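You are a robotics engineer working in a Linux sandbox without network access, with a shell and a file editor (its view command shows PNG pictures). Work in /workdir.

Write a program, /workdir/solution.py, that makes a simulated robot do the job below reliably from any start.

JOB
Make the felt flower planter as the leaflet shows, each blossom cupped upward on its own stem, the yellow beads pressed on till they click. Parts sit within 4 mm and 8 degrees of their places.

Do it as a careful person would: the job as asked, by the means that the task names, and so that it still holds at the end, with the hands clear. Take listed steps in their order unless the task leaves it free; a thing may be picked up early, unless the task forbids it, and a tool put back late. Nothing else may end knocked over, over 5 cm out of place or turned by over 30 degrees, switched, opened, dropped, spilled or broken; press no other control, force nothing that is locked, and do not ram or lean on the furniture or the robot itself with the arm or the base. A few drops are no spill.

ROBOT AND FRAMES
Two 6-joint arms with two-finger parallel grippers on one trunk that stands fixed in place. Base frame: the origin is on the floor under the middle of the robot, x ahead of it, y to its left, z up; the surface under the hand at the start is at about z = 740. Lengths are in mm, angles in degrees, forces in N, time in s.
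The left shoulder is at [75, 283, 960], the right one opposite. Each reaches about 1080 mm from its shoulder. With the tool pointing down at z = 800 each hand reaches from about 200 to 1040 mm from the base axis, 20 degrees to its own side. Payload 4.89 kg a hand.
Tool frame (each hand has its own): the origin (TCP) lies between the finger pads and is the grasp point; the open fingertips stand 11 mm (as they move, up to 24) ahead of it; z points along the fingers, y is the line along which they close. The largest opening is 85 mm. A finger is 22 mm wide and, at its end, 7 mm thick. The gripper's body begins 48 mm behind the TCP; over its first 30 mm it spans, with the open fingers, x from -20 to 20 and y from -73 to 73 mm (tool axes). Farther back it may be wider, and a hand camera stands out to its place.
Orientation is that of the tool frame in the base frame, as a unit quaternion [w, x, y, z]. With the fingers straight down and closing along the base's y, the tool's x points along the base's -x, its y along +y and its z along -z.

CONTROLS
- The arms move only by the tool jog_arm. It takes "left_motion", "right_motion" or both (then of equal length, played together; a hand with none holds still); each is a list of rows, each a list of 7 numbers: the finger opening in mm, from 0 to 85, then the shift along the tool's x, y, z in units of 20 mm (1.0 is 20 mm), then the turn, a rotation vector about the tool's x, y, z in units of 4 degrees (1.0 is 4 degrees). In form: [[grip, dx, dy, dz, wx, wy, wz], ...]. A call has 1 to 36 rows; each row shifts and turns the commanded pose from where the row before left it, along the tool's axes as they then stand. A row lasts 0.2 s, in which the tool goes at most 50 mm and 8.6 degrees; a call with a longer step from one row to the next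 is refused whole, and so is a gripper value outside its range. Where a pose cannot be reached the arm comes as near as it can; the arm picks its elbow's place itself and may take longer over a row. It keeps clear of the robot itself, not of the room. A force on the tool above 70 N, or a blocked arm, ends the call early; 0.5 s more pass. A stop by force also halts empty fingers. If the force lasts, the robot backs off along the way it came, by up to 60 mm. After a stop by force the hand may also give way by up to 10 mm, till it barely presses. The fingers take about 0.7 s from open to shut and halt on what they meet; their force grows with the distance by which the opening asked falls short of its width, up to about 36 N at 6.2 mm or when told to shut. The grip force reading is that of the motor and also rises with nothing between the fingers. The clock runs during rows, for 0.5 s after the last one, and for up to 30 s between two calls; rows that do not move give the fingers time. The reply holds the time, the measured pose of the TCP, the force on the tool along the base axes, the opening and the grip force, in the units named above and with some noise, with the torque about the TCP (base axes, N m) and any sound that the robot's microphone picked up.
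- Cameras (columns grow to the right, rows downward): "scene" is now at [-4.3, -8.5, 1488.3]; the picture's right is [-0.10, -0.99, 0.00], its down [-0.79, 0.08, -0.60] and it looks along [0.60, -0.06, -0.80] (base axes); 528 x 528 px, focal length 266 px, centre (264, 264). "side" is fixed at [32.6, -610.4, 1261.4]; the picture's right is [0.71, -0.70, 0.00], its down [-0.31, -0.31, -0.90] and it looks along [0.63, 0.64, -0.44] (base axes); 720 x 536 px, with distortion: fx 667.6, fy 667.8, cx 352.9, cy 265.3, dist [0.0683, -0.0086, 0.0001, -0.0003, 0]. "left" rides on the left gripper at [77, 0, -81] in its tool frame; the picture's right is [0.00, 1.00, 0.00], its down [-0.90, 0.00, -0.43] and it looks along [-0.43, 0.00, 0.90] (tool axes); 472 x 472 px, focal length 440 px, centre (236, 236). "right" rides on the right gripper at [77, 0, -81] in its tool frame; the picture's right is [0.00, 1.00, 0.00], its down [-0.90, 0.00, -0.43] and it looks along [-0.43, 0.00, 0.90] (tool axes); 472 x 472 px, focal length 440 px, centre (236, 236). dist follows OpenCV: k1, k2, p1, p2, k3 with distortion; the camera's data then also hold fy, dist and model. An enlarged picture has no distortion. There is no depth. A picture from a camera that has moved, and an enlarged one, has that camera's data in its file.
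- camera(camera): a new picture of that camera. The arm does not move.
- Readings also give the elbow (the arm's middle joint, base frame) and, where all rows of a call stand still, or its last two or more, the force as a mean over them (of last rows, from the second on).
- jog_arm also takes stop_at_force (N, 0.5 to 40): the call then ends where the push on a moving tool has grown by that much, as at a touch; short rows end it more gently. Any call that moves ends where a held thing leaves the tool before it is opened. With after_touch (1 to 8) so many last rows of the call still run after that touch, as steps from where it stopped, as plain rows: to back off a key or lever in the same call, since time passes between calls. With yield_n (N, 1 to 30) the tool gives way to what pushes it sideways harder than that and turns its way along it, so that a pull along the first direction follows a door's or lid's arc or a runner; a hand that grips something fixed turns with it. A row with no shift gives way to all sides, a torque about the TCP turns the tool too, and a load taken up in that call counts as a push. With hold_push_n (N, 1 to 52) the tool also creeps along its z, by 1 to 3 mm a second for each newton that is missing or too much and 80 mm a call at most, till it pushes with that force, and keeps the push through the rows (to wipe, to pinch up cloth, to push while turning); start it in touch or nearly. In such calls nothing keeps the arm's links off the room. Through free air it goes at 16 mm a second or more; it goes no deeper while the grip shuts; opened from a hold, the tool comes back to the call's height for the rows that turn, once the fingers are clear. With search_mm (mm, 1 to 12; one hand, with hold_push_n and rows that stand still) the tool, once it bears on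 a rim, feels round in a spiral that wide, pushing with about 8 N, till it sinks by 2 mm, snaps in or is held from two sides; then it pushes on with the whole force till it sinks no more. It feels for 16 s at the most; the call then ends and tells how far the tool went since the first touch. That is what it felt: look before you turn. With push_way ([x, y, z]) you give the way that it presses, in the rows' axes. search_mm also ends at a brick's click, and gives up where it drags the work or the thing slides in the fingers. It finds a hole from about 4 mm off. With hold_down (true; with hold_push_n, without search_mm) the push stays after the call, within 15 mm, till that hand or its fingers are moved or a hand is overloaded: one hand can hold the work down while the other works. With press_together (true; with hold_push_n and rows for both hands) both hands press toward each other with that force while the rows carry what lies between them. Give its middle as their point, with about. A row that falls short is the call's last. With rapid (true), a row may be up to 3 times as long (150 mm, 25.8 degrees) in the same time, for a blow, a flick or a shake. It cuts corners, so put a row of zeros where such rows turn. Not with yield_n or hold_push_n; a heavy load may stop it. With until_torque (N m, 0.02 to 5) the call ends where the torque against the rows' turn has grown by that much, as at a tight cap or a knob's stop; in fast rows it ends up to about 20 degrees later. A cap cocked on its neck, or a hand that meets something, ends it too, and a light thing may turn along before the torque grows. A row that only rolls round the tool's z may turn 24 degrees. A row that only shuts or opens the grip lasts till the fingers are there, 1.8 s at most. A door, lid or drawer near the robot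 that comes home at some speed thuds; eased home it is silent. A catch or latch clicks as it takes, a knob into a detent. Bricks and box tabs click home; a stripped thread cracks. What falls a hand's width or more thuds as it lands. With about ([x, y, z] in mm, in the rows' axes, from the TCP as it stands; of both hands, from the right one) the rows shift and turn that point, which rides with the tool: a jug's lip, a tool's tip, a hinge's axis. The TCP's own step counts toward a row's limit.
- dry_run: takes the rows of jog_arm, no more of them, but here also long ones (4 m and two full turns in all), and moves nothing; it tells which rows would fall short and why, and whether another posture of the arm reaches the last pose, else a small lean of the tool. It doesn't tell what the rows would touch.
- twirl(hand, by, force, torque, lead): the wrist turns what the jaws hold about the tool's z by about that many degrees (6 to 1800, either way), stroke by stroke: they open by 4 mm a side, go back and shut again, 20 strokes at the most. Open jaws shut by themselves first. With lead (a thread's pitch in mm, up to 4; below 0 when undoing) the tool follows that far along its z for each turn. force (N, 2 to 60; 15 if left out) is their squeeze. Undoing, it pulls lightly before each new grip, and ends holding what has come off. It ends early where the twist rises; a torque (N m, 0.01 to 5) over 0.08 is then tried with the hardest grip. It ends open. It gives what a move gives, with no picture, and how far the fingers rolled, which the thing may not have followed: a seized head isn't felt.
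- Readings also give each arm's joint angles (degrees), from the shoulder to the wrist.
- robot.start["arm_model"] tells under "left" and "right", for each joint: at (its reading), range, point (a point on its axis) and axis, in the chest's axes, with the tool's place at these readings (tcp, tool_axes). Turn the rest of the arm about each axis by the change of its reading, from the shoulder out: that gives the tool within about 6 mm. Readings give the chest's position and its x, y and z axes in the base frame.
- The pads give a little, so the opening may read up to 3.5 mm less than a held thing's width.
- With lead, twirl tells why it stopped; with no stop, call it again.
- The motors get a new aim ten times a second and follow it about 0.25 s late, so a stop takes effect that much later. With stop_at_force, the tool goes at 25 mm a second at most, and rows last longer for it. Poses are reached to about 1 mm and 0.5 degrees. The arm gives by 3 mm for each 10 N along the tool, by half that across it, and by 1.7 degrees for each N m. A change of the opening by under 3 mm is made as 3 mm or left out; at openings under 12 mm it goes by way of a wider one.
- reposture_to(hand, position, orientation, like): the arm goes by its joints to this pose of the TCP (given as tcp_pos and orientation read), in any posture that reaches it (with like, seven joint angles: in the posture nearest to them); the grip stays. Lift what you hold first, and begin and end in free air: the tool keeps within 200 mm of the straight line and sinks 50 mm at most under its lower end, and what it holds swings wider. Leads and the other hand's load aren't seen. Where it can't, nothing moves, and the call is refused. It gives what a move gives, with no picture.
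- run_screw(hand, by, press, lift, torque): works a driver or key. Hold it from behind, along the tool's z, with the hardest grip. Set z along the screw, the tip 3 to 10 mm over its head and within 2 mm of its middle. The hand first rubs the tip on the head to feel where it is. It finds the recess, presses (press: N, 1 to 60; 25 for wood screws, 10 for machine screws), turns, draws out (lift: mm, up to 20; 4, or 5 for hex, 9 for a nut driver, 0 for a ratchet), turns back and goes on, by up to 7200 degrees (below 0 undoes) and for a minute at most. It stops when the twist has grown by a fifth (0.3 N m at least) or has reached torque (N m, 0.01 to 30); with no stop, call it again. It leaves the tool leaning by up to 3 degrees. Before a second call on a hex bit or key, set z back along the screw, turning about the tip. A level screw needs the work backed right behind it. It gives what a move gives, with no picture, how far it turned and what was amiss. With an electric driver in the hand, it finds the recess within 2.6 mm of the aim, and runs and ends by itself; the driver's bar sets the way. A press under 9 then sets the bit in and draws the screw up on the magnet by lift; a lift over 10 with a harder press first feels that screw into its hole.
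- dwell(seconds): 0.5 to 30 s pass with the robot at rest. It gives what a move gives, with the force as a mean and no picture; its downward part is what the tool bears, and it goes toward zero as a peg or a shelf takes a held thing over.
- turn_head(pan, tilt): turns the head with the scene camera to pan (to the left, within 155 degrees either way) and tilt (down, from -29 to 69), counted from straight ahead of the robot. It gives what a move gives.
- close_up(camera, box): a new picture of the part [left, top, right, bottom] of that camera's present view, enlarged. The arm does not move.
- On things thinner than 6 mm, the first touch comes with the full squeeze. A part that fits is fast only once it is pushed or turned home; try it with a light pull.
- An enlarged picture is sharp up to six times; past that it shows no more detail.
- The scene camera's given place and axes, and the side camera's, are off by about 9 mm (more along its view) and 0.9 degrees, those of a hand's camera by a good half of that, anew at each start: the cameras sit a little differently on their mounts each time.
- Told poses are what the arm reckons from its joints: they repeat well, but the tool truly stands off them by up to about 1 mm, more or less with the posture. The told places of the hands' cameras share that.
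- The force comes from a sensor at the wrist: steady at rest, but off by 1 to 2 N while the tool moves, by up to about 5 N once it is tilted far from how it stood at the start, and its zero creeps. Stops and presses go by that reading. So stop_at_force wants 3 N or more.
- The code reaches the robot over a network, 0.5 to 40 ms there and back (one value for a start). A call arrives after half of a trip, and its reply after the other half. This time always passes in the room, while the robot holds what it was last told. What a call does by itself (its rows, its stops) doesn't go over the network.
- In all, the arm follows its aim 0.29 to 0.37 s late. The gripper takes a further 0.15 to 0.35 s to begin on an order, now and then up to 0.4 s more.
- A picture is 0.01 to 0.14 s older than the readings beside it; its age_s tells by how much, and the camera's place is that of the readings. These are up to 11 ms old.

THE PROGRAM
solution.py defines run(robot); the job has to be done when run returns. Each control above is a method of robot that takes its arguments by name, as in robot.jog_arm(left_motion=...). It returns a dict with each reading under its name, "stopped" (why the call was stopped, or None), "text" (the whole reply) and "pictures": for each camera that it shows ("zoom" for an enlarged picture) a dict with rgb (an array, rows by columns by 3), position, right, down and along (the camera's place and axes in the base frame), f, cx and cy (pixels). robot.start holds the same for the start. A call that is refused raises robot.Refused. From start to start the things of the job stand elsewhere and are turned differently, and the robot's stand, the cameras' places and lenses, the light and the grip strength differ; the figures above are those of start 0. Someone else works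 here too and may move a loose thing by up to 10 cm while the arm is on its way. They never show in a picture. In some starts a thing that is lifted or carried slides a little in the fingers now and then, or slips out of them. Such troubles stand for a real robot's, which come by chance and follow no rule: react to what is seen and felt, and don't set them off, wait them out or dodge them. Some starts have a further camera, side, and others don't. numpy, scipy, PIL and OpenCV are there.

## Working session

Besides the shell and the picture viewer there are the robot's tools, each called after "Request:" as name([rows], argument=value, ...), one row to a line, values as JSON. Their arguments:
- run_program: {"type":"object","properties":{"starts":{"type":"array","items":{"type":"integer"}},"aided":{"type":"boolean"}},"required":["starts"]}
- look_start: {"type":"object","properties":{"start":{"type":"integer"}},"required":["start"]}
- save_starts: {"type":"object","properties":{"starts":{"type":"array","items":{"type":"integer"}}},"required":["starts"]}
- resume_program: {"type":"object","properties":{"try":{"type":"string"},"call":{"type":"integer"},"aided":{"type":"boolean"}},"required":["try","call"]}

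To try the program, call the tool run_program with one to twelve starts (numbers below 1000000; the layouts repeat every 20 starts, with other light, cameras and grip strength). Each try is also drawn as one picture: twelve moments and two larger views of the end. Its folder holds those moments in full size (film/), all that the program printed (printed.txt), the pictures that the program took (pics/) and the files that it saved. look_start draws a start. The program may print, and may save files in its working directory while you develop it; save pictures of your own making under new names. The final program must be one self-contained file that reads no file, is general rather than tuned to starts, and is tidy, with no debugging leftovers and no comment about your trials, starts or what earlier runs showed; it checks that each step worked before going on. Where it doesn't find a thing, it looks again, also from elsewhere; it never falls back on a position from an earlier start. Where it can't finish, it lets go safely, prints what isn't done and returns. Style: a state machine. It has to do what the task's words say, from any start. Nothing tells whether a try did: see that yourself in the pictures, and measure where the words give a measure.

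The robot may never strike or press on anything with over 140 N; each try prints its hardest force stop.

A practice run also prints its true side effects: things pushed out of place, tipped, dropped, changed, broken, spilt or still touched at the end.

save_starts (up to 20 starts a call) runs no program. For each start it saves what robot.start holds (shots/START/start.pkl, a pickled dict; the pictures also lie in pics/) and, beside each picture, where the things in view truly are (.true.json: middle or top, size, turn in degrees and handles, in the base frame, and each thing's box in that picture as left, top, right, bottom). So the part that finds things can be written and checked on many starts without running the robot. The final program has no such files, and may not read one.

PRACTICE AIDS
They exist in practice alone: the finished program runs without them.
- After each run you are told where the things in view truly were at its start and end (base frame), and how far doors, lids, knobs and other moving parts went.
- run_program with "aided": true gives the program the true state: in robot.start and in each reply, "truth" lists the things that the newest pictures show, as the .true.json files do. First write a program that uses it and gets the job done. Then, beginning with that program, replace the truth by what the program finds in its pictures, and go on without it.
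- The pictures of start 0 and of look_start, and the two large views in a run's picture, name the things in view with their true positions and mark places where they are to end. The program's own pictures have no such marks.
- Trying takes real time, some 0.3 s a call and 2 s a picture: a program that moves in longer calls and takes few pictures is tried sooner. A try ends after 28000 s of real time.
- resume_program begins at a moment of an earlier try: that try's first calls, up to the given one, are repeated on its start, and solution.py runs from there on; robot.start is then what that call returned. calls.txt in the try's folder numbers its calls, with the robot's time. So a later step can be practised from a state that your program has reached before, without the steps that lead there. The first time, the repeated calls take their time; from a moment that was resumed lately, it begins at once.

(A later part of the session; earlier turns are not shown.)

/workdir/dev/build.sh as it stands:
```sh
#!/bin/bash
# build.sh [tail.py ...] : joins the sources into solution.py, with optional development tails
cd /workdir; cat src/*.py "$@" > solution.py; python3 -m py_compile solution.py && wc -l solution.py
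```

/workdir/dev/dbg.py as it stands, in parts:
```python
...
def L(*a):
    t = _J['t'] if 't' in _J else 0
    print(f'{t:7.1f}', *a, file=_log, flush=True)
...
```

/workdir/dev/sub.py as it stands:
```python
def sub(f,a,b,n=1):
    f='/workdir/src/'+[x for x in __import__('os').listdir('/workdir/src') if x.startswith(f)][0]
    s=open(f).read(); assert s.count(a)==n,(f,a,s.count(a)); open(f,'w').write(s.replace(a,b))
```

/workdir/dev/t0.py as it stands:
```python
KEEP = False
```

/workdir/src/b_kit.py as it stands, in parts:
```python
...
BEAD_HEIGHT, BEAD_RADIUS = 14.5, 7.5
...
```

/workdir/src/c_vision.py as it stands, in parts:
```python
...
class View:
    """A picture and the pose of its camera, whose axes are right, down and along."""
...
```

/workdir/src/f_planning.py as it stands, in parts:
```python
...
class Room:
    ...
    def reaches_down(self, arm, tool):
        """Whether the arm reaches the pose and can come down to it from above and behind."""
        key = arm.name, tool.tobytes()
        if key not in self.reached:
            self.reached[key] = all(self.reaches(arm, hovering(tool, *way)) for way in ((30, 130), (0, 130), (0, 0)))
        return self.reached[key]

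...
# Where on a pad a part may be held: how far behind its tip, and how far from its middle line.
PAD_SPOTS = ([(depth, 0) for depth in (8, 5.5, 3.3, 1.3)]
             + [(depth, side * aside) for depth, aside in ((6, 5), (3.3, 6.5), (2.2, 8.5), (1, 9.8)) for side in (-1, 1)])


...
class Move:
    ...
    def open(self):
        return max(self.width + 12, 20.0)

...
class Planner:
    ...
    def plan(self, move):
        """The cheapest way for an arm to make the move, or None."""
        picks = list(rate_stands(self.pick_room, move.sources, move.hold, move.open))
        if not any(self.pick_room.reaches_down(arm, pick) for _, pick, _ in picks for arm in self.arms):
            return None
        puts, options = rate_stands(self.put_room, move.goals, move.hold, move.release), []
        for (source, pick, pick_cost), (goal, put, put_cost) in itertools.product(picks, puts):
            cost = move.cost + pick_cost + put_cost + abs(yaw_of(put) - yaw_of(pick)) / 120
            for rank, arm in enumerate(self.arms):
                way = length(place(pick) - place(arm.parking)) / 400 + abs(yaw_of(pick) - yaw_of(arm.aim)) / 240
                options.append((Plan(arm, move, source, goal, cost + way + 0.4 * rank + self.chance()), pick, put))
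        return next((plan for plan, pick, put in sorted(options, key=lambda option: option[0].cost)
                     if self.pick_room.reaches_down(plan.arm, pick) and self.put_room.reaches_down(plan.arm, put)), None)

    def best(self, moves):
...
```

Request:
run_program(starts=[2,6])

```text
start 2: the program ran to its end; ended at 600 s after 316 calls; force stops 0; side effects: none; picture: runs/025_start2/film.png
truly, at the start (base frame, mm): short stem middle [740.0, 360.0, 802.0], turned -90.0 degrees; felt leaf middle [740.0, 140.0, 786.0], turned -90.0 degrees; large purple blossom middle [570.0, 341.0, 764.0], turned -90.0 degrees; small white blossom middle [640.0, -229.0, 764.0], turned -90.0 degrees; long stem middle [740.0, 312.0, 819.0], turned -90.0 degrees; felt leaf middle [740.0, 80.0, 786.0], turned -90.0 degrees; large pink blossom middle [658.0, 341.0, 764.0], turned -90.0 degrees; small purple blossom middle [565.0, -151.0, 764.0], turned -90.0 degrees; short stem middle [740.0, 216.0, 802.0], turned -90.0 degrees; felt leaf middle [740.0, 20.0, 786.0], turned -90.0 degrees; large blue blossom middle [570.0, 253.0, 764.0], turned -90.0 degrees; small pink blossom middle [640.0, -151.0, 764.0], turned -90.0 degrees; long stem middle [740.0, 264.0, 819.0], turned -90.0 degrees; felt leaf middle [740.0, -40.0, 786.0], turned -90.0 degrees; large white blossom middle [658.0, 253.0, 764.0], turned -90.0 degrees; small blue blossom middle [565.0, -229.0, 764.0], turned -90.0 degrees
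truly, at the end (base frame, mm): short stem middle [623.0, 155.0, 816.0], turned -107.0 degrees; felt leaf middle [583.0, 155.0, 804.0], turned 85.0 degrees; large purple blossom middle [570.0, 341.0, 764.0], turned -90.0 degrees; small white blossom middle [640.0, -229.0, 764.0], turned -90.0 degrees; long stem middle [740.0, 312.0, 819.0], turned -90.0 degrees; felt leaf middle [583.0, 85.0, 804.0], turned -91.0 degrees; large pink blossom middle [658.0, 341.0, 764.0], turned -90.0 degrees; small purple blossom middle [565.0, -151.0, 764.0], turned -90.0 degrees; short stem middle [623.0, 15.0, 816.0], turned -92.0 degrees; felt leaf middle [583.0, 15.0, 804.0], turned -87.0 degrees; large blue blossom middle [570.0, 253.0, 764.0], turned -90.0 degrees; small pink blossom middle [640.0, -151.0, 764.0], turned -90.0 degrees; long stem middle [740.0, 264.0, 819.0], turned -90.0 degrees; felt leaf middle [583.0, -55.0, 804.0], turned -90.0 degrees; large white blossom middle [658.0, 253.0, 764.0], turned -90.0 degrees; small blue blossom middle [565.0, -229.0, 764.0], turned -90.0 degrees
Not done: long stem of flower 2, long stem of flower 4, large purple blossom of flower 1, large blue blossom of flower 3, large pink blossom of flower 2, large white blossom of flower 4, small white blossom of flower 1, small pink blossom of flower 3, small purple blossom of flower 2, small blue blossom of flower 4, bead of flower 1, bead of flower 3, bead of flower 2, bead of flower 4

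start 6: the program ran to its end; ended at 722 s after 376 calls; force stops 0; side effects: none; picture: runs/025_start6/film.png
truly, at the start (base frame, mm): short stem middle [690.0, 310.0, 802.0], turned -90.0 degrees; felt leaf middle [690.0, 90.0, 786.0], turned -90.0 degrees; large purple blossom middle [520.0, 291.0, 764.0], turned -90.0 degrees; small white blossom middle [590.0, -279.0, 764.0], turned -90.0 degrees; long stem middle [690.0, 262.0, 819.0], turned -90.0 degrees; felt leaf middle [690.0, 30.0, 786.0], turned -90.0 degrees; large pink blossom middle [608.0, 291.0, 764.0], turned -90.0 degrees; small purple blossom middle [515.0, -201.0, 764.0], turned -90.0 degrees; short stem middle [690.0, 166.0, 802.0], turned -90.0 degrees; felt leaf middle [690.0, -30.0, 786.0], turned -90.0 degrees; large blue blossom middle [520.0, 203.0, 764.0], turned -90.0 degrees; small pink blossom middle [590.0, -201.0, 764.0], turned -90.0 degrees; long stem middle [690.0, 214.0, 819.0], turned -90.0 degrees; felt leaf middle [690.0, -90.0, 786.0], turned -90.0 degrees; large white blossom middle [608.0, 203.0, 764.0], turned -90.0 degrees; small blue blossom middle [515.0, -279.0, 764.0], turned -90.0 degrees
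truly, at the end (base frame, mm): short stem middle [573.0, 105.0, 816.0], turned -69.0 degrees; felt leaf middle [533.0, 105.0, 804.0], turned -92.0 degrees; large purple blossom middle [520.0, 291.0, 764.0], turned -90.0 degrees; small white blossom middle [590.0, -279.0, 764.0], turned -90.0 degrees; long stem middle [690.0, 262.0, 819.0], turned -90.0 degrees; felt leaf middle [533.0, 35.0, 804.0], turned -90.0 degrees; large pink blossom middle [608.0, 291.0, 764.0], turned -90.0 degrees; small purple blossom middle [515.0, -201.0, 764.0], turned -90.0 degrees; short stem middle [573.0, -35.0, 816.0], turned -113.0 degrees; felt leaf middle [533.0, -35.0, 804.0], turned 84.0 degrees; large blue blossom middle [520.0, 203.0, 764.0], turned -90.0 degrees; small pink blossom middle [590.0, -201.0, 764.0], turned -90.0 degrees; long stem middle [690.0, 214.0, 819.0], turned -90.0 degrees; felt leaf middle [533.0, -105.0, 804.0], turned -90.0 degrees; large white blossom middle [608.0, 203.0, 764.0], turned -90.0 degrees; small blue blossom middle [515.0, -279.0, 764.0], turned -90.0 degrees
leaf of flower 1: it stopped 15 mm short
leaf of flower 3: the right arm was stopped: stopped in row 3 (right hand): the held thing left the tool; the commanded pose is now the measured one
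leaf of flower 3: the right arm was stopped: stopped in row 3 (right hand): the held thing left the tool; the commanded pose is now the measured one
leaf of flower 3: the right arm was stopped: stopped in row 3 (right hand): the held thing left the tool; the commanded pose is now the measured one
leaf of flower 3: the right arm was stopped: stopped in row 3 (right hand): the held thing left the tool; the commanded pose is now the measured one
Not done: long stem of flower 2, long stem of flower 4, large purple blossom of flower 1, large blue blossom of flower 3, large pink blossom of flower 2, large white blossom of flower 4, small white blossom of flower 1, small pink blossom of flower 3, small purple blossom of flower 2, small blue blossom of flower 4, bead of flower 1, bead of flower 3, bead of flower 2, bead of flower 4
```

```bash
cd /workdir; grep -n "felt: \|!!!\|plan leaf\|plan short" runs/025_start2/log.txt | cut -c1-200; echo; grep -n "felt: \|!!!\|plan leaf\|plan short" runs/025_start6/log.txt | cut -c1-200
```

```text
38:   65.8    plan leaf of flower 1: left home False width 4.0 cost 7.2 pick yaw 90 tilt 28 put yaw 90 tilt 62 lean 0->90 foot 188.0
63:  112.3    plan leaf of flower 1: right home True width 24.5 cost 14.3 pick yaw 112 tilt 62 put yaw -3 tilt 33 lean 95->0 foot 188.0
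82:  141.9    felt: foot moved by [ 0.14  0.81 -0.38] turned [0.19 0.36 1.69]
99:  159.5    plan leaf of flower 2: left home False width 4.0 cost 6.9 pick yaw 90 tilt 28 put yaw 90 tilt 62 lean 0->90 foot 188.0
123:  200.7    plan leaf of flower 2: left home True width 4.0 cost 6.5 pick yaw 99 tilt 62 put yaw 90 tilt 15 lean 77->0 foot 188.0
146:  228.1    plan leaf of flower 3: left home False width 4.0 cost 7.0 pick yaw -90 tilt 28 put yaw -90 tilt 62 lean 0->90 foot 188.0
170:  268.3    plan leaf of flower 3: left home True width 24.1 cost 13.2 pick yaw -66 tilt 52 put yaw 11 tilt 43 lean 95->0 foot 188.0
188:  295.7    felt: foot moved by [ 3.86  0.   -0.47] turned [ 1.13 -6.94  0.17]
201:  305.6    plan leaf of flower 4: left home False width 4.0 cost 7.1 pick yaw -90 tilt 28 put yaw -90 tilt 62 lean 0->90 foot 188.0
225:  345.1    plan leaf of flower 4: left home True width 4.0 cost 6.7 pick yaw -88 tilt 62 put yaw -90 tilt 15 lean 77->0 foot 188.0
290:  422.1    plan short stem of flower 1: left home False width 16.0 cost 8.0 pick yaw 90 tilt 62 put yaw 90 tilt 28 lean 0->90 foot 188.0
314:  474.1    plan short stem of flower 1: left home True width 16.0 cost 8.0 pick yaw -90 tilt 62 put yaw -85 tilt 25 lean 87->0 foot 188.0
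332:  496.6    felt: foot moved by [-0.41 -0.06 -0.78] turned [ 0.23  0.95 -0.17]
345:  508.2    plan short stem of flower 3: left home False width 16.0 cost 7.9 pick yaw -90 tilt 62 put yaw -90 tilt 28 lean 0->90 foot 188.0
369:  560.8    plan short stem of flower 3: left home True width 16.0 cost 8.5 pick yaw 90 tilt 62 put yaw 88 tilt 25 lean 87->0 foot 188.0
387:  588.5    felt: foot moved by [-0.11  0.07 -0.3 ] turned [-0.01  0.49  0.21]

38:   64.4    plan leaf of flower 1: right home False width 4.0 cost 6.9 pick yaw 90 tilt 28 put yaw 90 tilt 62 lean 0->90 foot 188.0
62:  106.0    plan leaf of flower 1: right home True width 24.5 cost 12.8 pick yaw 100 tilt 62 put yaw 3 tilt 33 lean 95->0 foot 188.0
81:  130.0    felt: foot moved by [-0.58  0.98 -0.17] turned [0.45 3.2  2.74]
86:  133.6    !!! Trouble('it stopped 15 mm short')
100:  142.6    felt: foot moved by [-0.24 -1.03 -0.08] turned [-0.98  0.73 -4.06]
113:  151.7    plan leaf of flower 2: right home False width 4.0 cost 7.1 pick yaw 90 tilt 28 put yaw 90 tilt 62 lean 0->90 foot 188.0
137:  193.8    plan leaf of flower 2: right home True width 4.0 cost 7.6 pick yaw 102 tilt 62 put yaw 90 tilt 14 lean 76->0 foot 188.0
160:  225.4    plan leaf of flower 3: right home False width 4.0 cost 6.9 pick yaw 90 tilt 28 put yaw 90 tilt 62 lean 0->90 foot 188.0
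184:  265.6    plan leaf of flower 3: right home True width 24.5 cost 13.1 pick yaw 112 tilt 62 put yaw -4 tilt 33 lean 95->0 foot 188.0
191:  279.0    !!! Trouble('the right arm was stopped: stopped in row 3 (right hand): the held thing left the tool; the commanded pose is now the measured one')
207:  297.4    plan leaf of flower 3: right home True width 24.5 cost 13.0 pick yaw 116 tilt 62 put yaw 2 tilt 33 lean 95->0 foot 188.0
214:  310.7    !!! Trouble('the right arm was stopped: stopped in row 3 (right hand): the held thing left the tool; the commanded pose is now the measured one')
230:  329.1    plan leaf of flower 3: right home True width 24.5 cost 13.2 pick yaw 116 tilt 62 put yaw -4 tilt 33 lean 95->0 foot 188.0
239:  344.4    !!! Trouble('the right arm was stopped: stopped in row 3 (right hand): the held thing left the tool; the commanded pose is now the measured one')
255:  362.8    plan leaf of flower 3: right home True width 24.5 cost 14.3 pick yaw 116 tilt 62 put yaw -3 tilt 33 lean 95->0 foot 188.0
262:  380.2    !!! Trouble('the right arm was stopped: stopped in row 3 (right hand): the held thing left the tool; the commanded pose is now the measured one')
278:  399.0    plan leaf of flower 3: right home True width 24.1 cost 14.1 pick yaw 115 tilt 62 put yaw -10 tilt 33 lean 95->0 foot 188.0
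296:  429.0    felt: foot moved by [-2.09 -0.61  0.19] turned [1.68 3.64 1.09]
309:  438.3    plan leaf of flower 4: right home False width 4.0 cost 6.8 pick yaw -90 tilt 52 put yaw -90 tilt 38 lean 0->90 foot 188.0
333:  476.3    plan leaf of flower 4: right home True width 4.0 cost 7.1 pick yaw 89 tilt 62 put yaw 90 tilt 15 lean 77->0 foot 188.0
375:  535.4    plan short stem of flower 1: left home False width 16.0 cost 8.0 pick yaw 90 tilt 62 put yaw 90 tilt 28 lean 0->90 foot 188.0
400:  593.6    plan short stem of flower 1: left home True width 16.0 cost 8.1 pick yaw -91 tilt 62 put yaw -98 tilt 25 lean 87->0 foot 188.0
418:  617.5    felt: foot moved by [-0.34 -0.73 -1.06] turned [0.18 0.27 0.17]
431:  629.7    plan short stem of flower 3: left home False width 16.0 cost 8.0 pick yaw -90 tilt 62 put yaw -90 tilt 28 lean 0->90 foot 188.0
455:  682.5    plan short stem of flower 3: left home True width 16.0 cost 8.7 pick yaw 91 tilt 62 put yaw 98 tilt 25 lean 87->0 foot 188.0
473:  710.3    felt: foot moved by [-0.34  0.86 -1.33] turned [-0.32  0.33 -0.2 ]
```

```bash
cd /workdir; sed -n '62,70p;184,193p;207,215p;230,240p;278,287p' runs/025_start6/log.txt | cut -c1-230; ls runs/025_start6/*locate.jpg | tr '\n' ' '; grep -n "open 1[6-9]\|open 2[0-4]" runs/025_start2/log.txt | head -3 | cut -c1-200
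```

```text
  106.0    plan leaf of flower 1: right home True width 24.5 cost 12.8 pick yaw 100 tilt 62 put yaw 3 tilt 33 lean 95->0 foot 188.0
  111.7       r 12  [372.7 -10.4 817.5] yaw 99.8 tilt 62.0 open 36.9 gf 0.1 F [-2.1, 0.7, -0.4] 
  111.7    fit 033_locate share 0.94 n 329 d [0.29 0.24 0.04] rot [-0.09 -0.1   0.15] at [376.64 -34.59 745.41]
  111.7 PICK leaf of flower 1 cpu 18
  115.0       r 13 {'stop_at_force': 4.0} [372.5 -10.6 761.4] yaw 99.8 tilt 62.0 open 36.9 gf 0.1 F [-2.2, 0.9, -1.0] 
  116.5       r 1  [372.7 -10.5 761.6] yaw 100.0 tilt 61.9 open 17.7 gf 7.8 F [-1.8, 0.3, -0.5] 
  117.7       r 3  [372.7 -10.8 785.5] yaw 100.0 tilt 61.9 open 17.7 gf 8.2 F [-1.5, 0.6, -1.6] 
  117.7 AIM leaf of flower 1 cpu 18
  123.6       r 26  [527.9 105.  872.5] yaw 3.0 tilt 32.9 open 17.7 gf 7.8 F [1.7, 0.4, -1.0] 
  265.6    plan leaf of flower 3: right home True width 24.5 cost 13.1 pick yaw 112 tilt 62 put yaw -4 tilt 33 lean 95->0 foot 188.0
  271.8       r 14  [340.5 -20.1 817.5] yaw 112.1 tilt 61.9 open 36.4 gf 0.1 F [-1.1, 0.4, -1.0] 
  271.8    fit 073_locate share 0.97 n 328 d [-0.34  0.21  0.49] rot [ 1.08 -1.62  0.1 ] at [349.23 -42.7  745.84]
  271.8 PICK leaf of flower 3 cpu 40
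  275.2       r 13 {'stop_at_force': 4.0} [339.6 -20.9 761.4] yaw 112.0 tilt 61.9 open 36.4 gf 0.1 F [-1.2, 0.5, -0.7] 
  277.4       r 1  [339.5 -20.6 761.5] yaw 112.0 tilt 61.9 open 18.5 gf 15.8 F [-1.0, 0.7, -0.2] 
  279.0       r 3  [339.4 -20.7 785.6] yaw 112.1 tilt 61.9 open 15.6 gf 0.0 F [-1.1, 0.8, -1.5] ['stopped in row 3 (right hand): the held thing left the tool; the commanded pose is now the measured one']
  279.0    !!! Trouble('the right arm was stopped: stopped in row 3 (right hand): the held thing left the tool; the commanded pose is now the measured one')
  279.0 RECOVER leaf of flower 3 cpu 40
  280.1       r 2  [339.5 -20.4 806. ] yaw 112.1 tilt 61.9 open 15.6 gf 0.0 F [-1.0, 0.7, -1.4] 
  297.4    plan leaf of flower 3: right home True width 24.5 cost 13.0 pick yaw 116 tilt 62 put yaw 2 tilt 33 lean 95->0 foot 188.0
  303.6       r 14  [337.5 -19.1 817.9] yaw 116.2 tilt 61.9 open 36.4 gf 0.0 F [-0.9, 0.8, -1.0] 
  303.6    fit 083_locate share 0.95 n 329 d [-0.24  0.14  0.18] rot [-0.39 -0.59  0.08] at [347.93 -40.84 745.59]
  303.6 PICK leaf of flower 3 cpu 43
  306.9       r 13 {'stop_at_force': 4.0} [337.8 -18.9 761. ] yaw 116.1 tilt 61.9 open 36.4 gf 0.0 F [-0.8, 0.6, -0.9] 
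  309.1       r 1  [337.7 -19.5 761.5] yaw 116.3 tilt 62.3 open 22.1 gf 15.3 F [-1.0, 0.5, -1.1] ['stopped in row 1 (right hand): the held thing left the tool; the commanded pose is now the measured one']
  310.7       r 3  [337.8 -19.6 785.4] yaw 116.3 tilt 62.2 open 15.6 gf 0.1 F [-1.2, 1.1, -1.4] ['stopped in row 3 (right hand): the held thing left the tool; the commanded pose is now the measured one']
  310.7    !!! Trouble('the right arm was stopped: stopped in row 3 (right hand): the held thing left the tool; the commanded pose is now the measured one')
  310.7 RECOVER leaf of flower 3 cpu 43
  329.1    plan leaf of flower 3: right home True width 24.5 cost 13.2 pick yaw 116 tilt 62 put yaw -4 tilt 33 lean 95->0 foot 188.0
  335.3       r 14  [339.  -17.6 817.5] yaw 115.7 tilt 61.9 open 36.4 gf 0.2 F [-1.1, 0.2, -1.1] 
  335.3    fit 093_locate share 0.97 n 328 d [-0.19  0.28  0.43] rot [ 0.9  -1.25  0.13] at [349.26 -39.52 745.81]
  335.3 PICK leaf of flower 3 cpu 46
  338.6       r 13 {'stop_at_force': 4.0} [338.7 -17.4 761.6] yaw 115.7 tilt 61.7 open 36.4 gf 0.0 F [-1.0, 0.9, -0.7] 
  341.1       r 1  [338.5 -17.7 762.1] yaw 115.7 tilt 61.7 open 17.2 gf 10.9 F [-0.9, 0.6, -1.1] 
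  343.3       r 3  [338.6 -18.1 785.7] yaw 115.8 tilt 62.0 open 14.8 gf 31.5 F [-0.5, 0.9, -1.4] 
  343.3 AIM leaf of flower 3 cpu 46
  344.4       r 27  [338.3 -17.4 859.3] yaw 116.0 tilt 61.8 open 15.6 gf 0.1 F [-1.2, 1.1, -0.9] ['stopped in row 3 (right hand): the held thing left the tool; the commanded pose is now the measured one']
  344.4    !!! Trouble('the right arm was stopped: stopped in row 3 (right hand): the held thing left the tool; the commanded pose is now the measured one')
  344.4 RECOVER leaf of flower 3 cpu 46
  399.0    plan leaf of flower 3: right home True width 24.1 cost 14.1 pick yaw 115 tilt 62 put yaw -10 tilt 33 lean 95->0 foot 188.0
  408.9       r 33  [337.1 -14.  817.1] yaw 114.7 tilt 62.1 open 35.9 gf 0.1 F [-1.5, 1.2, -0.7] 
  408.9    fit 113_locate share 0.97 n 327 d [ 0.1  -0.1  -0.13] rot [0.25 0.93 0.08] at [347.7  -36.16 745.56]
  408.9 PICK leaf of flower 3 cpu 53
  412.2       r 13 {'stop_at_force': 4.0} [337.2 -13.8 761.6] yaw 114.6 tilt 62.0 open 35.9 gf 0.1 F [-0.9, 0.8, -1.3] 
  414.4       r 1  [337.2 -13.6 762. ] yaw 114.8 tilt 61.8 open 17.7 gf 14.1 F [-1.3, 1.0, -1.1] 
  416.4       r 3  [337.2 -13.7 785.5] yaw 114.5 tilt 61.8 open 17.7 gf 7.3 F [-0.8, 1.2, -1.6] 
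  416.4 AIM leaf of flower 3 cpu 53
  422.7       r 28  [527.7 -34.  872.8] yaw -9.8 tilt 32.9 open 17.2 gf 8.6 F [1.3, 0.1, -0.2] 
  422.7    fit 114_aim share 0.65 n 288 d [ 1.86 -0.13  0.04] rot [-0.99 -4.63 -1.35] at [544.91 -36.4  848.91]
runs/025_start6/023_locate.jpg runs/025_start6/033_locate.jpg runs/025_start6/048_locate.jpg runs/025_start6/058_locate.jpg runs/025_start6/063_locate.jpg runs/025_start6/073_locate.jpg runs/025_start6/083_locate.jpg runs/025_start6/093_locate.jpg runs/025_start6/103_locate.jpg runs/025_start6/113_locate.jpg runs/025_start6/121_locate.jpg runs/025_start6/131_locate.jpg runs/025_start6/136_locate.jpg runs/025_start6/143_locate.jpg runs/025_start6/153_locate.jpg runs/025_start6/161_locate.jpg runs/025_start6/171_locate.jpg 40:   82.5       l 16  [740.14 126.61 867.7 ] yaw 90.0 tilt 28.2 open 19.9 gf 0.1 F [-1.7, -0.9, -1.3] 
43:   85.6       l 12 {'stop_at_force': 4.0} [739.24 127.71 813.  ] yaw 89.0 tilt 28.1 open 19.9 gf 0.0 F [-1.3, -1.1, -1.2] 
50:   96.7       l 1  [425.26 157.17 803.6 ] yaw 109.6 tilt 66.4 open 16.0 gf 0.1 F [1.5, 1.7, 1.7] 
```

```bash
cd /workdir; awk 'length > 120 {print FILENAME": "FNR": "$0}' src/*.py
```

```text
src/c_vision.py: 51:         return View({'rgb': self.rgb[::step, ::step], 'f': self.focal / step, 'cx': cx, 'cy': cy}, self.frame, self.cast)
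src/d_finding.py: 211:         return sum((cover & patch).sum() / (patch.sum() + (cover & ground).sum() + 1) for cover, patch, ground in covers)
src/f_planning.py: 104:              + [(depth, side * aside) for depth, aside in ((6, 5), (3.3, 6.5), (2.2, 8.5), (1, 9.8)) for side in (-1, 1)])
src/f_planning.py: 189:         return [(part.shape.middle, way, 2 * BEAD_RADIUS, 0) for way in across] + [(part.shape.middle, Z, BEAD_HEIGHT, 3)]
src/f_planning.py: 281:                      if self.pick_room.reaches_down(plan.arm, pick) and self.put_room.reaches_down(plan.arm, put)), None)
```

```bash
cd /workdir; cat > /tmp/e2.py <<'EOF'
exec(open('/workdir/dev/sub.py').read())
sub('c', """        return View({'rgb': self.rgb[::step, ::step], 'f': self.focal / step, 'cx': cx, 'cy': cy}, self.frame, self.cast)
""", """        picture = {'rgb': self.rgb[::step, ::step], 'f': self.focal / step, 'cx': cx, 'cy': cy}
        return View(picture, self.frame, self.cast)
""")
sub('d', """        return sum((cover & patch).sum() / (patch.sum() + (cover & ground).sum() + 1) for cover, patch, ground in covers)
""", """        return sum((cover & patch).sum() / (patch.sum() + (cover & ground).sum() + 1)
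                   for cover, patch, ground in covers)
""")
sub('f', """PAD_SPOTS = ([(depth, 0) for depth in (8, 5.5, 3.3, 1.3)]
             + [(depth, side * aside) for depth, aside in ((6, 5), (3.3, 6.5), (2.2, 8.5), (1, 9.8)) for side in (-1, 1)])
""", """PAD_SPOTS = ((8, 0), (5.5, 0), (3.3, 0), (1.3, 0),
             (6, -5), (6, 5), (3.3, -6.5), (3.3, 6.5), (2.2, -8.5), (2.2, 8.5), (1, -9.8), (1, 9.8))
""")
sub('f', """        return [(part.shape.middle, way, 2 * BEAD_RADIUS, 0) for way in across] + [(part.shape.middle, Z, BEAD_HEIGHT, 3)]
""", """        return ([(part.shape.middle, way, 2 * BEAD_RADIUS, 0) for way in across]
                + [(part.shape.middle, Z, BEAD_HEIGHT, 3)])
""")
sub('f', """        return next((plan for plan, pick, put in sorted(options, key=lambda option: option[0].cost)
                     if self.pick_room.reaches_down(plan.arm, pick) and self.put_room.reaches_down(plan.arm, put)), None)
""", """        for plan, pick, put in sorted(options, key=lambda option: option[0].cost):
            if self.pick_room.reaches_down(plan.arm, pick) and self.put_room.reaches_down(plan.arm, put):
                return plan
        return None
""")
EOF
python3 /tmp/e2.py; dev/build.sh dev/dbg.py dev/t0.py
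```

```text
2235 solution.py
```

Request:
run_program(starts=[38,18,14,40,41,43])

```text
start 38: the program ran to its end; ended at 589 s after 385 calls; force stops 0; side effects: none; picture: runs/026_start38/film.png
truly, at the start (base frame, mm): short stem middle [740.0, 160.0, 802.0], turned -90.0 degrees; felt leaf middle [740.0, -60.0, 786.0], turned -90.0 degrees; large purple blossom middle [570.0, 141.0, 764.0], turned -90.0 degrees; small white blossom middle [640.0, -429.0, 764.0], turned -90.0 degrees; long stem middle [740.0, 112.0, 819.0], turned -90.0 degrees; felt leaf middle [740.0, -120.0, 786.0], turned -90.0 degrees; large pink blossom middle [658.0, 141.0, 764.0], turned -90.0 degrees; small purple blossom middle [565.0, -351.0, 764.0], turned -90.0 degrees; short stem middle [740.0, 16.0, 802.0], turned -90.0 degrees; felt leaf middle [740.0, -180.0, 786.0], turned -90.0 degrees; large blue blossom middle [570.0, 53.0, 764.0], turned -90.0 degrees; small pink blossom middle [640.0, -351.0, 764.0], turned -90.0 degrees; long stem middle [740.0, 64.0, 819.0], turned -90.0 degrees; felt leaf middle [740.0, -240.0, 786.0], turned -90.0 degrees; large white blossom middle [658.0, 53.0, 764.0], turned -90.0 degrees; small blue blossom middle [565.0, -429.0, 764.0], turned -90.0 degrees
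truly, at the end (base frame, mm): short stem middle [623.0, -45.0, 816.0], turned -99.0 degrees; felt leaf middle [583.0, -45.0, 804.0], turned -90.0 degrees; large purple blossom middle [623.0, -47.0, 858.0], turned -90.0 degrees; small white blossom middle [623.0, -46.0, 861.0], turned -91.0 degrees; long stem middle [623.0, -115.0, 833.0], turned -90.0 degrees; felt leaf middle [583.0, -115.0, 804.0], turned -90.0 degrees; large pink blossom middle [623.0, -117.0, 893.0], turned -90.0 degrees; small purple blossom middle [623.0, -116.0, 896.0], turned -90.0 degrees; short stem middle [623.0, -185.0, 816.0], turned -90.0 degrees; felt leaf middle [583.0, -185.0, 804.0], turned -90.0 degrees; large blue blossom middle [623.0, -187.0, 858.0], turned -89.0 degrees; small pink blossom middle [623.0, -186.0, 861.0], turned -90.0 degrees; long stem middle [623.0, -255.0, 833.0], turned -77.0 degrees; felt leaf middle [583.0, -255.0, 804.0], turned -90.0 degrees; large white blossom middle [623.0, -257.0, 893.0], turned -90.0 degrees; small blue blossom middle [623.0, -256.0, 896.0], turned -90.0 degrees
The planter is finished.

start 18: the program ran to its end; ended at 601 s after 405 calls; force stops 0; side effects: none; picture: runs/026_start18/film.png
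truly, at the start (base frame, mm): short stem middle [740.0, 160.0, 802.0], turned -90.0 degrees; felt leaf middle [740.0, -60.0, 786.0], turned -90.0 degrees; large purple blossom middle [570.0, 141.0, 764.0], turned -90.0 degrees; small white blossom middle [640.0, -429.0, 764.0], turned -90.0 degrees; long stem middle [740.0, 112.0, 819.0], turned -90.0 degrees; felt leaf middle [740.0, -120.0, 786.0], turned -90.0 degrees; large pink blossom middle [658.0, 141.0, 764.0], turned -90.0 degrees; small purple blossom middle [565.0, -351.0, 764.0], turned -90.0 degrees; short stem middle [740.0, 16.0, 802.0], turned -90.0 degrees; felt leaf middle [740.0, -180.0, 786.0], turned -90.0 degrees; large blue blossom middle [570.0, 53.0, 764.0], turned -90.0 degrees; small pink blossom middle [640.0, -351.0, 764.0], turned -90.0 degrees; long stem middle [740.0, 64.0, 819.0], turned -90.0 degrees; felt leaf middle [740.0, -240.0, 786.0], turned -90.0 degrees; large white blossom middle [658.0, 53.0, 764.0], turned -90.0 degrees; small blue blossom middle [565.0, -429.0, 764.0], turned -90.0 degrees
truly, at the end (base frame, mm): short stem middle [623.0, -45.0, 816.0], turned -104.0 degrees; felt leaf middle [583.0, -45.0, 804.0], turned -90.0 degrees; large purple blossom middle [623.0, -47.0, 858.0], turned -90.0 degrees; small white blossom middle [623.0, -46.0, 861.0], turned -90.0 degrees; long stem middle [623.0, -115.0, 833.0], turned -90.0 degrees; felt leaf middle [583.0, -115.0, 804.0], turned -91.0 degrees; large pink blossom middle [623.0, -117.0, 893.0], turned -90.0 degrees; small purple blossom middle [623.0, -116.0, 896.0], turned -90.0 degrees; short stem middle [623.0, -185.0, 816.0], turned -90.0 degrees; felt leaf middle [583.0, -185.0, 804.0], turned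 -90.0 degrees; large blue blossom middle [623.0, -187.0, 858.0], turned -90.0 degrees; small pink blossom middle [623.0, -186.0, 861.0], turned -90.0 degrees; long stem middle [623.0, -255.0, 833.0], turned -90.0 degrees; felt leaf middle [583.0, -255.0, 804.0], turned -90.0 degrees; large white blossom middle [623.0, -257.0, 893.0], turned -90.0 degrees; small blue blossom middle [623.0, -256.0, 896.0], turned -91.0 degrees
short stem of flower 1: it stopped 20 mm short
The planter is finished.

start 14: the program ran to its end; ended at 606 s after 386 calls; force stops 0; side effects: none; picture: runs/026_start14/film.png
truly, at the start (base frame, mm): short stem middle [790.0, 360.0, 802.0], turned -90.0 degrees; felt leaf middle [790.0, 140.0, 786.0], turned -90.0 degrees; large purple blossom middle [620.0, 341.0, 764.0], turned -90.0 degrees; small white blossom middle [690.0, -229.0, 764.0], turned -90.0 degrees; long stem middle [790.0, 312.0, 819.0], turned -90.0 degrees; felt leaf middle [790.0, 80.0, 786.0], turned -90.0 degrees; large pink blossom middle [708.0, 341.0, 764.0], turned -90.0 degrees; small purple blossom middle [615.0, -151.0, 764.0], turned -90.0 degrees; short stem middle [790.0, 216.0, 802.0], turned -90.0 degrees; felt leaf middle [790.0, 20.0, 786.0], turned -90.0 degrees; large blue blossom middle [620.0, 253.0, 764.0], turned -90.0 degrees; small pink blossom middle [690.0, -151.0, 764.0], turned -90.0 degrees; long stem middle [790.0, 264.0, 819.0], turned -90.0 degrees; felt leaf middle [790.0, -40.0, 786.0], turned -90.0 degrees; large white blossom middle [708.0, 253.0, 764.0], turned -90.0 degrees; small blue blossom middle [615.0, -229.0, 764.0], turned -90.0 degrees
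truly, at the end (base frame, mm): short stem middle [673.0, 155.0, 816.0], turned -93.0 degrees; felt leaf middle [633.0, 155.0, 804.0], turned -90.0 degrees; large purple blossom middle [673.0, 153.0, 858.0], turned -90.0 degrees; small white blossom middle [673.0, 154.0, 861.0], turned -91.0 degrees; long stem middle [673.0, 85.0, 833.0], turned -90.0 degrees; felt leaf middle [633.0, 85.0, 804.0], turned -90.0 degrees; large pink blossom middle [673.0, 83.0, 893.0], turned -90.0 degrees; small purple blossom middle [673.0, 84.0, 896.0], turned -90.0 degrees; short stem middle [673.0, 15.0, 816.0], turned -90.0 degrees; felt leaf middle [633.0, 15.0, 804.0], turned -90.0 degrees; large blue blossom middle [673.0, 14.0, 858.0], turned -90.0 degrees; small pink blossom middle [673.0, 14.0, 861.0], turned -90.0 degrees; long stem middle [673.0, -55.0, 833.0], turned -90.0 degrees; felt leaf middle [633.0, -55.0, 804.0], turned -90.0 degrees; large white blossom middle [673.0, -57.0, 893.0], turned -90.0 degrees; small blue blossom middle [673.0, -56.0, 896.0], turned -91.0 degrees
large blue blossom of flower 3: it stopped 13 mm short
The planter is finished.

start 40: the program ran to its end; ended at 570 s after 382 calls; force stops 0; side effects: none; picture: runs/026_start40/film.png
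truly, at the start (base frame, mm): short stem middle [690.0, 260.0, 802.0], turned -90.0 degrees; felt leaf middle [690.0, 40.0, 786.0], turned -90.0 degrees; large purple blossom middle [520.0, 241.0, 764.0], turned -90.0 degrees; small white blossom middle [590.0, -329.0, 764.0], turned -90.0 degrees; long stem middle [690.0, 212.0, 819.0], turned -90.0 degrees; felt leaf middle [690.0, -20.0, 786.0], turned -90.0 degrees; large pink blossom middle [608.0, 241.0, 764.0], turned -90.0 degrees; small purple blossom middle [515.0, -251.0, 764.0], turned -90.0 degrees; short stem middle [690.0, 116.0, 802.0], turned -90.0 degrees; felt leaf middle [690.0, -80.0, 786.0], turned -90.0 degrees; large blue blossom middle [520.0, 153.0, 764.0], turned -90.0 degrees; small pink blossom middle [590.0, -251.0, 764.0], turned -90.0 degrees; long stem middle [690.0, 164.0, 819.0], turned -90.0 degrees; felt leaf middle [690.0, -140.0, 786.0], turned -90.0 degrees; large white blossom middle [608.0, 153.0, 764.0], turned -90.0 degrees; small blue blossom middle [515.0, -329.0, 764.0], turned -90.0 degrees
truly, at the end (base frame, mm): short stem middle [573.0, 55.0, 816.0], turned -90.0 degrees; felt leaf middle [533.0, 55.0, 804.0], turned -90.0 degrees; large purple blossom middle [574.0, 54.0, 858.0], turned -90.0 degrees; small white blossom middle [573.0, 54.0, 861.0], turned -90.0 degrees; long stem middle [573.0, -15.0, 833.0], turned -90.0 degrees; felt leaf middle [533.0, -15.0, 804.0], turned -90.0 degrees; large pink blossom middle [573.0, -16.0, 893.0], turned -90.0 degrees; small purple blossom middle [573.0, -16.0, 896.0], turned -90.0 degrees; short stem middle [573.0, -85.0, 816.0], turned -90.0 degrees; felt leaf middle [533.0, -85.0, 804.0], turned -90.0 degrees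; large blue blossom middle [573.0, -87.0, 858.0], turned -90.0 degrees; small pink blossom middle [573.0, -86.0, 861.0], turned -90.0 degrees; long stem middle [573.0, -155.0, 833.0], turned -90.0 degrees; felt leaf middle [533.0, -155.0, 804.0], turned -90.0 degrees; large white blossom middle [573.0, -157.0, 893.0], turned -90.0 degrees; small blue blossom middle [573.0, -156.0, 896.0], turned -90.0 degrees
The planter is finished.

start 41: the program ran to its end; ended at 614 s after 413 calls; force stops 0; side effects: none; picture: runs/026_start41/film.png
truly, at the start (base frame, mm): short stem middle [740.0, 210.0, 802.0], turned -90.0 degrees; felt leaf middle [740.0, -10.0, 786.0], turned -90.0 degrees; large purple blossom middle [570.0, 191.0, 764.0], turned -90.0 degrees; small white blossom middle [640.0, -379.0, 764.0], turned -90.0 degrees; long stem middle [740.0, 162.0, 819.0], turned -90.0 degrees; felt leaf middle [740.0, -70.0, 786.0], turned -90.0 degrees; large pink blossom middle [658.0, 191.0, 764.0], turned -90.0 degrees; small purple blossom middle [565.0, -301.0, 764.0], turned -90.0 degrees; short stem middle [740.0, 66.0, 802.0], turned -90.0 degrees; felt leaf middle [740.0, -130.0, 786.0], turned -90.0 degrees; large blue blossom middle [570.0, 103.0, 764.0], turned -90.0 degrees; small pink blossom middle [640.0, -301.0, 764.0], turned -90.0 degrees; long stem middle [740.0, 114.0, 819.0], turned -90.0 degrees; felt leaf middle [740.0, -190.0, 786.0], turned -90.0 degrees; large white blossom middle [658.0, 103.0, 764.0], turned -90.0 degrees; small blue blossom middle [565.0, -379.0, 764.0], turned -90.0 degrees
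truly, at the end (base frame, mm): short stem middle [623.0, 5.0, 816.0], turned -90.0 degrees; felt leaf middle [583.0, 5.0, 804.0], turned -89.0 degrees; large purple blossom middle [623.0, 3.0, 858.0], turned -90.0 degrees; small white blossom middle [623.0, 3.0, 861.0], turned -90.0 degrees; long stem middle [623.0, -65.0, 833.0], turned -90.0 degrees; felt leaf middle [583.0, -65.0, 804.0], turned -89.0 degrees; large pink blossom middle [623.0, -67.0, 893.0], turned -90.0 degrees; small purple blossom middle [623.0, -66.0, 896.0], turned -91.0 degrees; short stem middle [623.0, -135.0, 816.0], turned -90.0 degrees; felt leaf middle [583.0, -135.0, 804.0], turned -90.0 degrees; large blue blossom middle [623.0, -137.0, 858.0], turned -90.0 degrees; small pink blossom middle [623.0, -137.0, 861.0], turned -91.0 degrees; long stem middle [623.0, -205.0, 833.0], turned -90.0 degrees; felt leaf middle [583.0, -205.0, 804.0], turned -90.0 degrees; large white blossom middle [623.0, -207.0, 893.0], turned -90.0 degrees; small blue blossom middle [623.0, -206.0, 896.0], turned -90.0 degrees
The planter is finished.

start 43: the program ran to its end; ended at 610 s after 395 calls; force stops 0; side effects: none; picture: runs/026_start43/film.png
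truly, at the start (base frame, mm): short stem middle [790.0, 210.0, 802.0], turned -90.0 degrees; felt leaf middle [790.0, -10.0, 786.0], turned -90.0 degrees; large purple blossom middle [620.0, 191.0, 764.0], turned -90.0 degrees; small white blossom middle [690.0, -379.0, 764.0], turned -90.0 degrees; long stem middle [790.0, 162.0, 819.0], turned -90.0 degrees; felt leaf middle [790.0, -70.0, 786.0], turned -90.0 degrees; large pink blossom middle [708.0, 191.0, 764.0], turned -90.0 degrees; small purple blossom middle [615.0, -301.0, 764.0], turned -90.0 degrees; short stem middle [790.0, 66.0, 802.0], turned -90.0 degrees; felt leaf middle [790.0, -130.0, 786.0], turned -90.0 degrees; large blue blossom middle [620.0, 103.0, 764.0], turned -90.0 degrees; small pink blossom middle [690.0, -301.0, 764.0], turned -90.0 degrees; long stem middle [790.0, 114.0, 819.0], turned -90.0 degrees; felt leaf middle [790.0, -190.0, 786.0], turned -90.0 degrees; large white blossom middle [708.0, 103.0, 764.0], turned -90.0 degrees; small blue blossom middle [615.0, -379.0, 764.0], turned -90.0 degrees
truly, at the end (base frame, mm): short stem middle [673.0, 5.0, 816.0], turned -90.0 degrees; felt leaf middle [633.0, 5.0, 804.0], turned -90.0 degrees; large purple blossom middle [673.0, 3.0, 858.0], turned -90.0 degrees; small white blossom middle [673.0, 4.0, 861.0], turned -94.0 degrees; long stem middle [673.0, -65.0, 833.0], turned -90.0 degrees; felt leaf middle [633.0, -65.0, 804.0], turned -90.0 degrees; large pink blossom middle [674.0, -67.0, 893.0], turned -90.0 degrees; small purple blossom middle [673.0, -66.0, 896.0], turned -90.0 degrees; short stem middle [673.0, -135.0, 816.0], turned -107.0 degrees; felt leaf middle [633.0, -135.0, 804.0], turned -90.0 degrees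; large blue blossom middle [673.0, -137.0, 858.0], turned -90.0 degrees; small pink blossom middle [673.0, -137.0, 861.0], turned -90.0 degrees; long stem middle [673.0, -205.0, 833.0], turned -90.0 degrees; felt leaf middle [633.0, -205.0, 804.0], turned -90.0 degrees; large white blossom middle [673.0, -207.0, 893.0], turned -90.0 degrees; small blue blossom middle [673.0, -206.0, 896.0], turned -91.0 degrees
bead of flower 1: the fingers closed to 9.5 mm
bead of flower 1: it is not where it was
The planter is finished.
```

```bash
cd /workdir; for s in 38 18 14 43 40; do echo "== $s"; grep -h "plan .* stem" runs/026_start$s/log.txt | cut -c1-170; done
```

```text
== 38
  171.8    plan short stem of flower 1: left home True width 16.0 cost 4.3 pick yaw -45 tilt 0 put yaw -45 tilt 0 lean 0->0 foot 188.0
  197.6    plan short stem of flower 3: left home True width 16.0 cost 4.0 pick yaw -45 tilt 0 put yaw -45 tilt 0 lean 0->0 foot 188.0
  217.7    plan long stem of flower 2: left home True width 16.0 cost 3.8 pick yaw -45 tilt 0 put yaw -45 tilt 0 lean 0->0 foot 188.0
  241.2    plan long stem of flower 4: right home True width 16.0 cost 4.5 pick yaw 0 tilt 0 put yaw 0 tilt 0 lean 0->0 foot 188.0
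== 18
  171.8    plan short stem of flower 1: left home True width 16.0 cost 4.3 pick yaw 45 tilt 0 put yaw 45 tilt 0 lean 0->0 foot 188.0
  209.5    plan short stem of flower 3: left home True width 16.0 cost 4.0 pick yaw 45 tilt 0 put yaw 45 tilt 0 lean 0->0 foot 188.0
  230.9    plan long stem of flower 2: left home True width 16.0 cost 3.8 pick yaw 45 tilt 0 put yaw 45 tilt 0 lean 0->0 foot 188.0
  254.0    plan long stem of flower 4: right home True width 16.0 cost 4.5 pick yaw 0 tilt 0 put yaw 0 tilt 0 lean 0->0 foot 188.0
== 14
  181.4    plan short stem of flower 1: left home True width 16.0 cost 3.5 pick yaw 75 tilt 0 put yaw 75 tilt 0 lean 0->0 foot 188.0
  206.3    plan short stem of flower 3: left home True width 16.0 cost 3.7 pick yaw 75 tilt 0 put yaw 75 tilt 0 lean 0->0 foot 188.0
  227.4    plan long stem of flower 2: left home True width 16.0 cost 3.5 pick yaw 75 tilt 0 put yaw 75 tilt 0 lean 0->0 foot 188.0
  250.8    plan long stem of flower 4: left home True width 16.0 cost 3.6 pick yaw 75 tilt 0 put yaw 75 tilt 0 lean 0->0 foot 188.0
== 43
  137.7    plan short stem of flower 1: left home True width 16.0 cost 4.3 pick yaw -45 tilt 0 put yaw -45 tilt 0 lean 0->0 foot 188.0
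  165.6    plan short stem of flower 3: left home True width 16.0 cost 4.0 pick yaw -45 tilt 0 put yaw -45 tilt 0 lean 0->0 foot 188.0
  187.4    plan long stem of flower 2: left home True width 16.0 cost 3.8 pick yaw -45 tilt 0 put yaw -45 tilt 0 lean 0->0 foot 188.0
  210.9    plan long stem of flower 4: left home True width 16.0 cost 7.1 pick yaw 60 tilt 14 put yaw 60 tilt 14 lean 0->0 foot 188.0
== 40
  167.0    plan short stem of flower 1: left home True width 16.0 cost 4.0 pick yaw -45 tilt 0 put yaw -45 tilt 0 lean 0->0 foot 188.0
  191.5    plan short stem of flower 3: left home True width 16.0 cost 3.7 pick yaw -45 tilt 0 put yaw -45 tilt 0 lean 0->0 foot 188.0
  211.4    plan long stem of flower 2: left home True width 16.0 cost 3.5 pick yaw -45 tilt 0 put yaw -45 tilt 0 lean 0->0 foot 188.0
  234.7    plan long stem of flower 4: left home True width 16.0 cost 3.6 pick yaw -45 tilt 0 put yaw -45 tilt 0 lean 0->0 foot 188.0
```

```bash
cd /workdir; ls runs/026_start43 | grep -v "^[0-9]"; ls runs/026_start43/film | head -30; ls runs/026_start43/pics | head -5; grep -n "short stem of flower 3" runs/026_start43/log.txt | head; awk '/LOCATE short stem of flower 3/,/LOCATE long stem of flower 2/' runs/026_start43/log.txt | cut -c1-220
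```

```text
calls.txt
film
film.png
log.txt
pics
printed.txt
solution.py
00_0s.png
01_21s.png
02_66s.png
03_88s.png
04_112s.png
05_142s.png
06_201s.png
07_256s.png
08_319s.png
09_396s.png
10_548s.png
11_610s.png
000_left.json
000_left.png
000_right.json
000_right.png
000_scene.json
142:  165.6 LOCATE short stem of flower 3 cpu 8
143:  165.6    plan short stem of flower 3: left home True width 16.0 cost 4.0 pick yaw -45 tilt 0 put yaw -45 tilt 0 lean 0->0 foot 188.0
146:  168.3 PICK short stem of flower 3 cpu 9
150:  174.7 AIM short stem of flower 3 cpu 9
154:  177.2 INSERT short stem of flower 3 cpu 9
161:  187.4 VERIFY short stem of flower 3 cpu 9
163:  187.4 CHOOSE short stem of flower 3 cpu 9
  165.6 LOCATE short stem of flower 3 cpu 8
  165.6    plan short stem of flower 3: left home True width 16.0 cost 4.0 pick yaw -45 tilt 0 put yaw -45 tilt 0 lean 0->0 foot 188.0
  168.3       l 5  [789.32  66.72 898.08] yaw -44.6 tilt 0.2 open 28.4 gf 0.0 F [0.0, -0.8, 0.0] 
  168.3    fit 047_locate share 0.94 n 213 d [-0.56  0.06  0.42] rot [0.47 0.71 0.  ] at [789.23  66.34 811.51]
  168.3 PICK short stem of flower 3 cpu 9
  171.4       l 12 {'stop_at_force': 4.0} [789.52  65.82 843.48] yaw -44.6 tilt 0.2 open 28.4 gf 0.1 F [0.4, -0.2, 0.3] 
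  173.4       l 1  [789.52  65.82 843.58] yaw -44.6 tilt 0.2 open 15.7 gf 19.0 F [0.4, 0.0, 0.3] 
  174.7       l 3  [789.12  66.12 872.88] yaw -44.6 tilt 0.2 open 15.7 gf 18.7 F [0.1, 0.0, -0.7] 
  174.7 AIM short stem of flower 3 cpu 9
  177.2       l 9  [ 682.48 -143.92  902.88] yaw -44.6 tilt 0.2 open 15.7 gf 18.8 F [0.8, 0.0, 0.2] 
  177.2    fit 048_aim share 0.91 n 222 d [-1.22  0.26 -0.03] rot [-0.07  1.2  -0.  ] at [ 682.88 -144.06  862.44]
  177.2    fit 049_aim share 0.83 n 73 d [-0.18 -0.   -0.02] rot [0. 0. 0.] at [ 673.14 -134.97  784.58]
  177.2 INSERT short stem of flower 3 cpu 9
  178.3       l 1  [ 672.73 -133.97  902.78] yaw -44.6 tilt 1.3 open 15.7 gf 18.5 F [-0.1, -0.2, 0.1] 
  180.2       l 6 {'stop_at_force': 4.0} [ 672.93 -133.97  883.18] yaw -44.6 tilt 1.4 open 15.7 gf 18.6 F [0.2, -0.3, 0.2] 
  181.3       l 2  [ 671.73 -134.18  883.18] yaw -44.6 tilt 1.4 open 15.7 gf 18.1 F [0.3, -0.2, 0.2] 
  184.8       l 14 {'stop_at_force': 4.0} [ 671.83 -134.28  856.78] yaw -44.6 tilt 1.4 open 15.7 gf 18.8 F [0.4, 0.4, 1.3] 
  186.1       l 1  [ 671.73 -134.38  855.68] yaw -44.6 tilt 1.4 open 23.2 gf 0.1 F [0.4, -0.1, 0.6] 
  187.4       l 3  [ 671.83 -134.28  911.08] yaw -44.6 tilt 1.4 open 23.2 gf 0.1 F [0.5, -0.1, -0.3] 
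  187.4 VERIFY short stem of flower 3 cpu 9
  187.4    fit 050_verify share 0.95 n 211 d [-0.   -0.16  1.28] rot [-0.1  -0.   -0.73] at [ 673.31 -135.02  828.38]
  187.4 CHOOSE short stem of flower 3 cpu 9
  187.4 LOCATE long stem of flower 2 cpu 9
```

```bash
cd /workdir; cat > dev/t10.py <<'EOF'
KEEP = False
# logs the true turn of the stems whenever it changes (aided runs)
_turns = {}
def _note(reply):
    for th in reply.get('truth') or []:
        if 'stem' in str(th.get('name')):
            m = th.get('middle'); key = (th['name'], round(m[0] / 30), round(m[1] / 30))
            t = [v for k, v in th.items() if 'turn' in k]
            if _turns.get(key) != t:
                _turns[key] = t
                L('   TRUE', th['name'], m, t)
_run0 = run
class _Spy:
    def __init__(self, robot): self._r = robot
    def __getattr__(self, name):
        f = getattr(self._r, name)
        if name in ('camera', 'close_up', 'jog_arm'):
            def g(*a, **k):
                r = f(*a, **k); _note(r); return r
            return g
        return f
def run(robot):
    _run0(_Spy(robot))
EOF
dev/build.sh dev/dbg.py dev/t10.py; python3 -c "
import json,glob
f=glob.glob('/workdir/shots/0/*left*.true.json')+glob.glob('/workdir/shots/0/pics/*left*.true.json'); print(f); print(open(f[0]).read()[:700])"
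```

```text
2257 solution.py
['/workdir/shots/0/pics/000_left.true.json']
{"time_s": 0.0, "things": [{"name": "short stem", "centre": [690.0, 260.0, 802.0], "size": [16.0, 16.0, 105.0], "yaw": -90.0, "tilt": 0, "foot_top_z": [749.0, 854.0], "box": [53, 109, 109, 153]}, {"name": "felt leaf", "centre": [690.0, 40.0, 786.0], "size": [25.0, 12.0, 71.0], "yaw": -90.0, "tilt": 0, "foot_top_z": [751.0, 822.0]}, {"name": "large purple blossom", "centre": [520.0, 241.0, 764.0], "size": [54.0, 55.0, 10.0], "yaw": -90.0, "tilt": 0, "foot_top_z": [759.0, 768.0]}, {"name": "small white blossom", "centre": [590.0, -329.0, 764.0], "size": [37.0, 37.0, 10.0], "yaw": -90.0, "tilt": 0, "foot_top_z": [759.0, 769.0]}, {"name": "long stem", "centre": [690.0, 212.0, 819.0], "size": [16
```

```bash
cd /workdir; sed -i "s/m = th.get('middle')/m = th.get('centre')/; s/t = \[v for k, v in th.items() if 'turn' in k\]/t = (th.get('yaw'), th.get('tilt'))/" dev/t10.py; dev/build.sh dev/dbg.py dev/t10.py
```

```text
2257 solution.py
```

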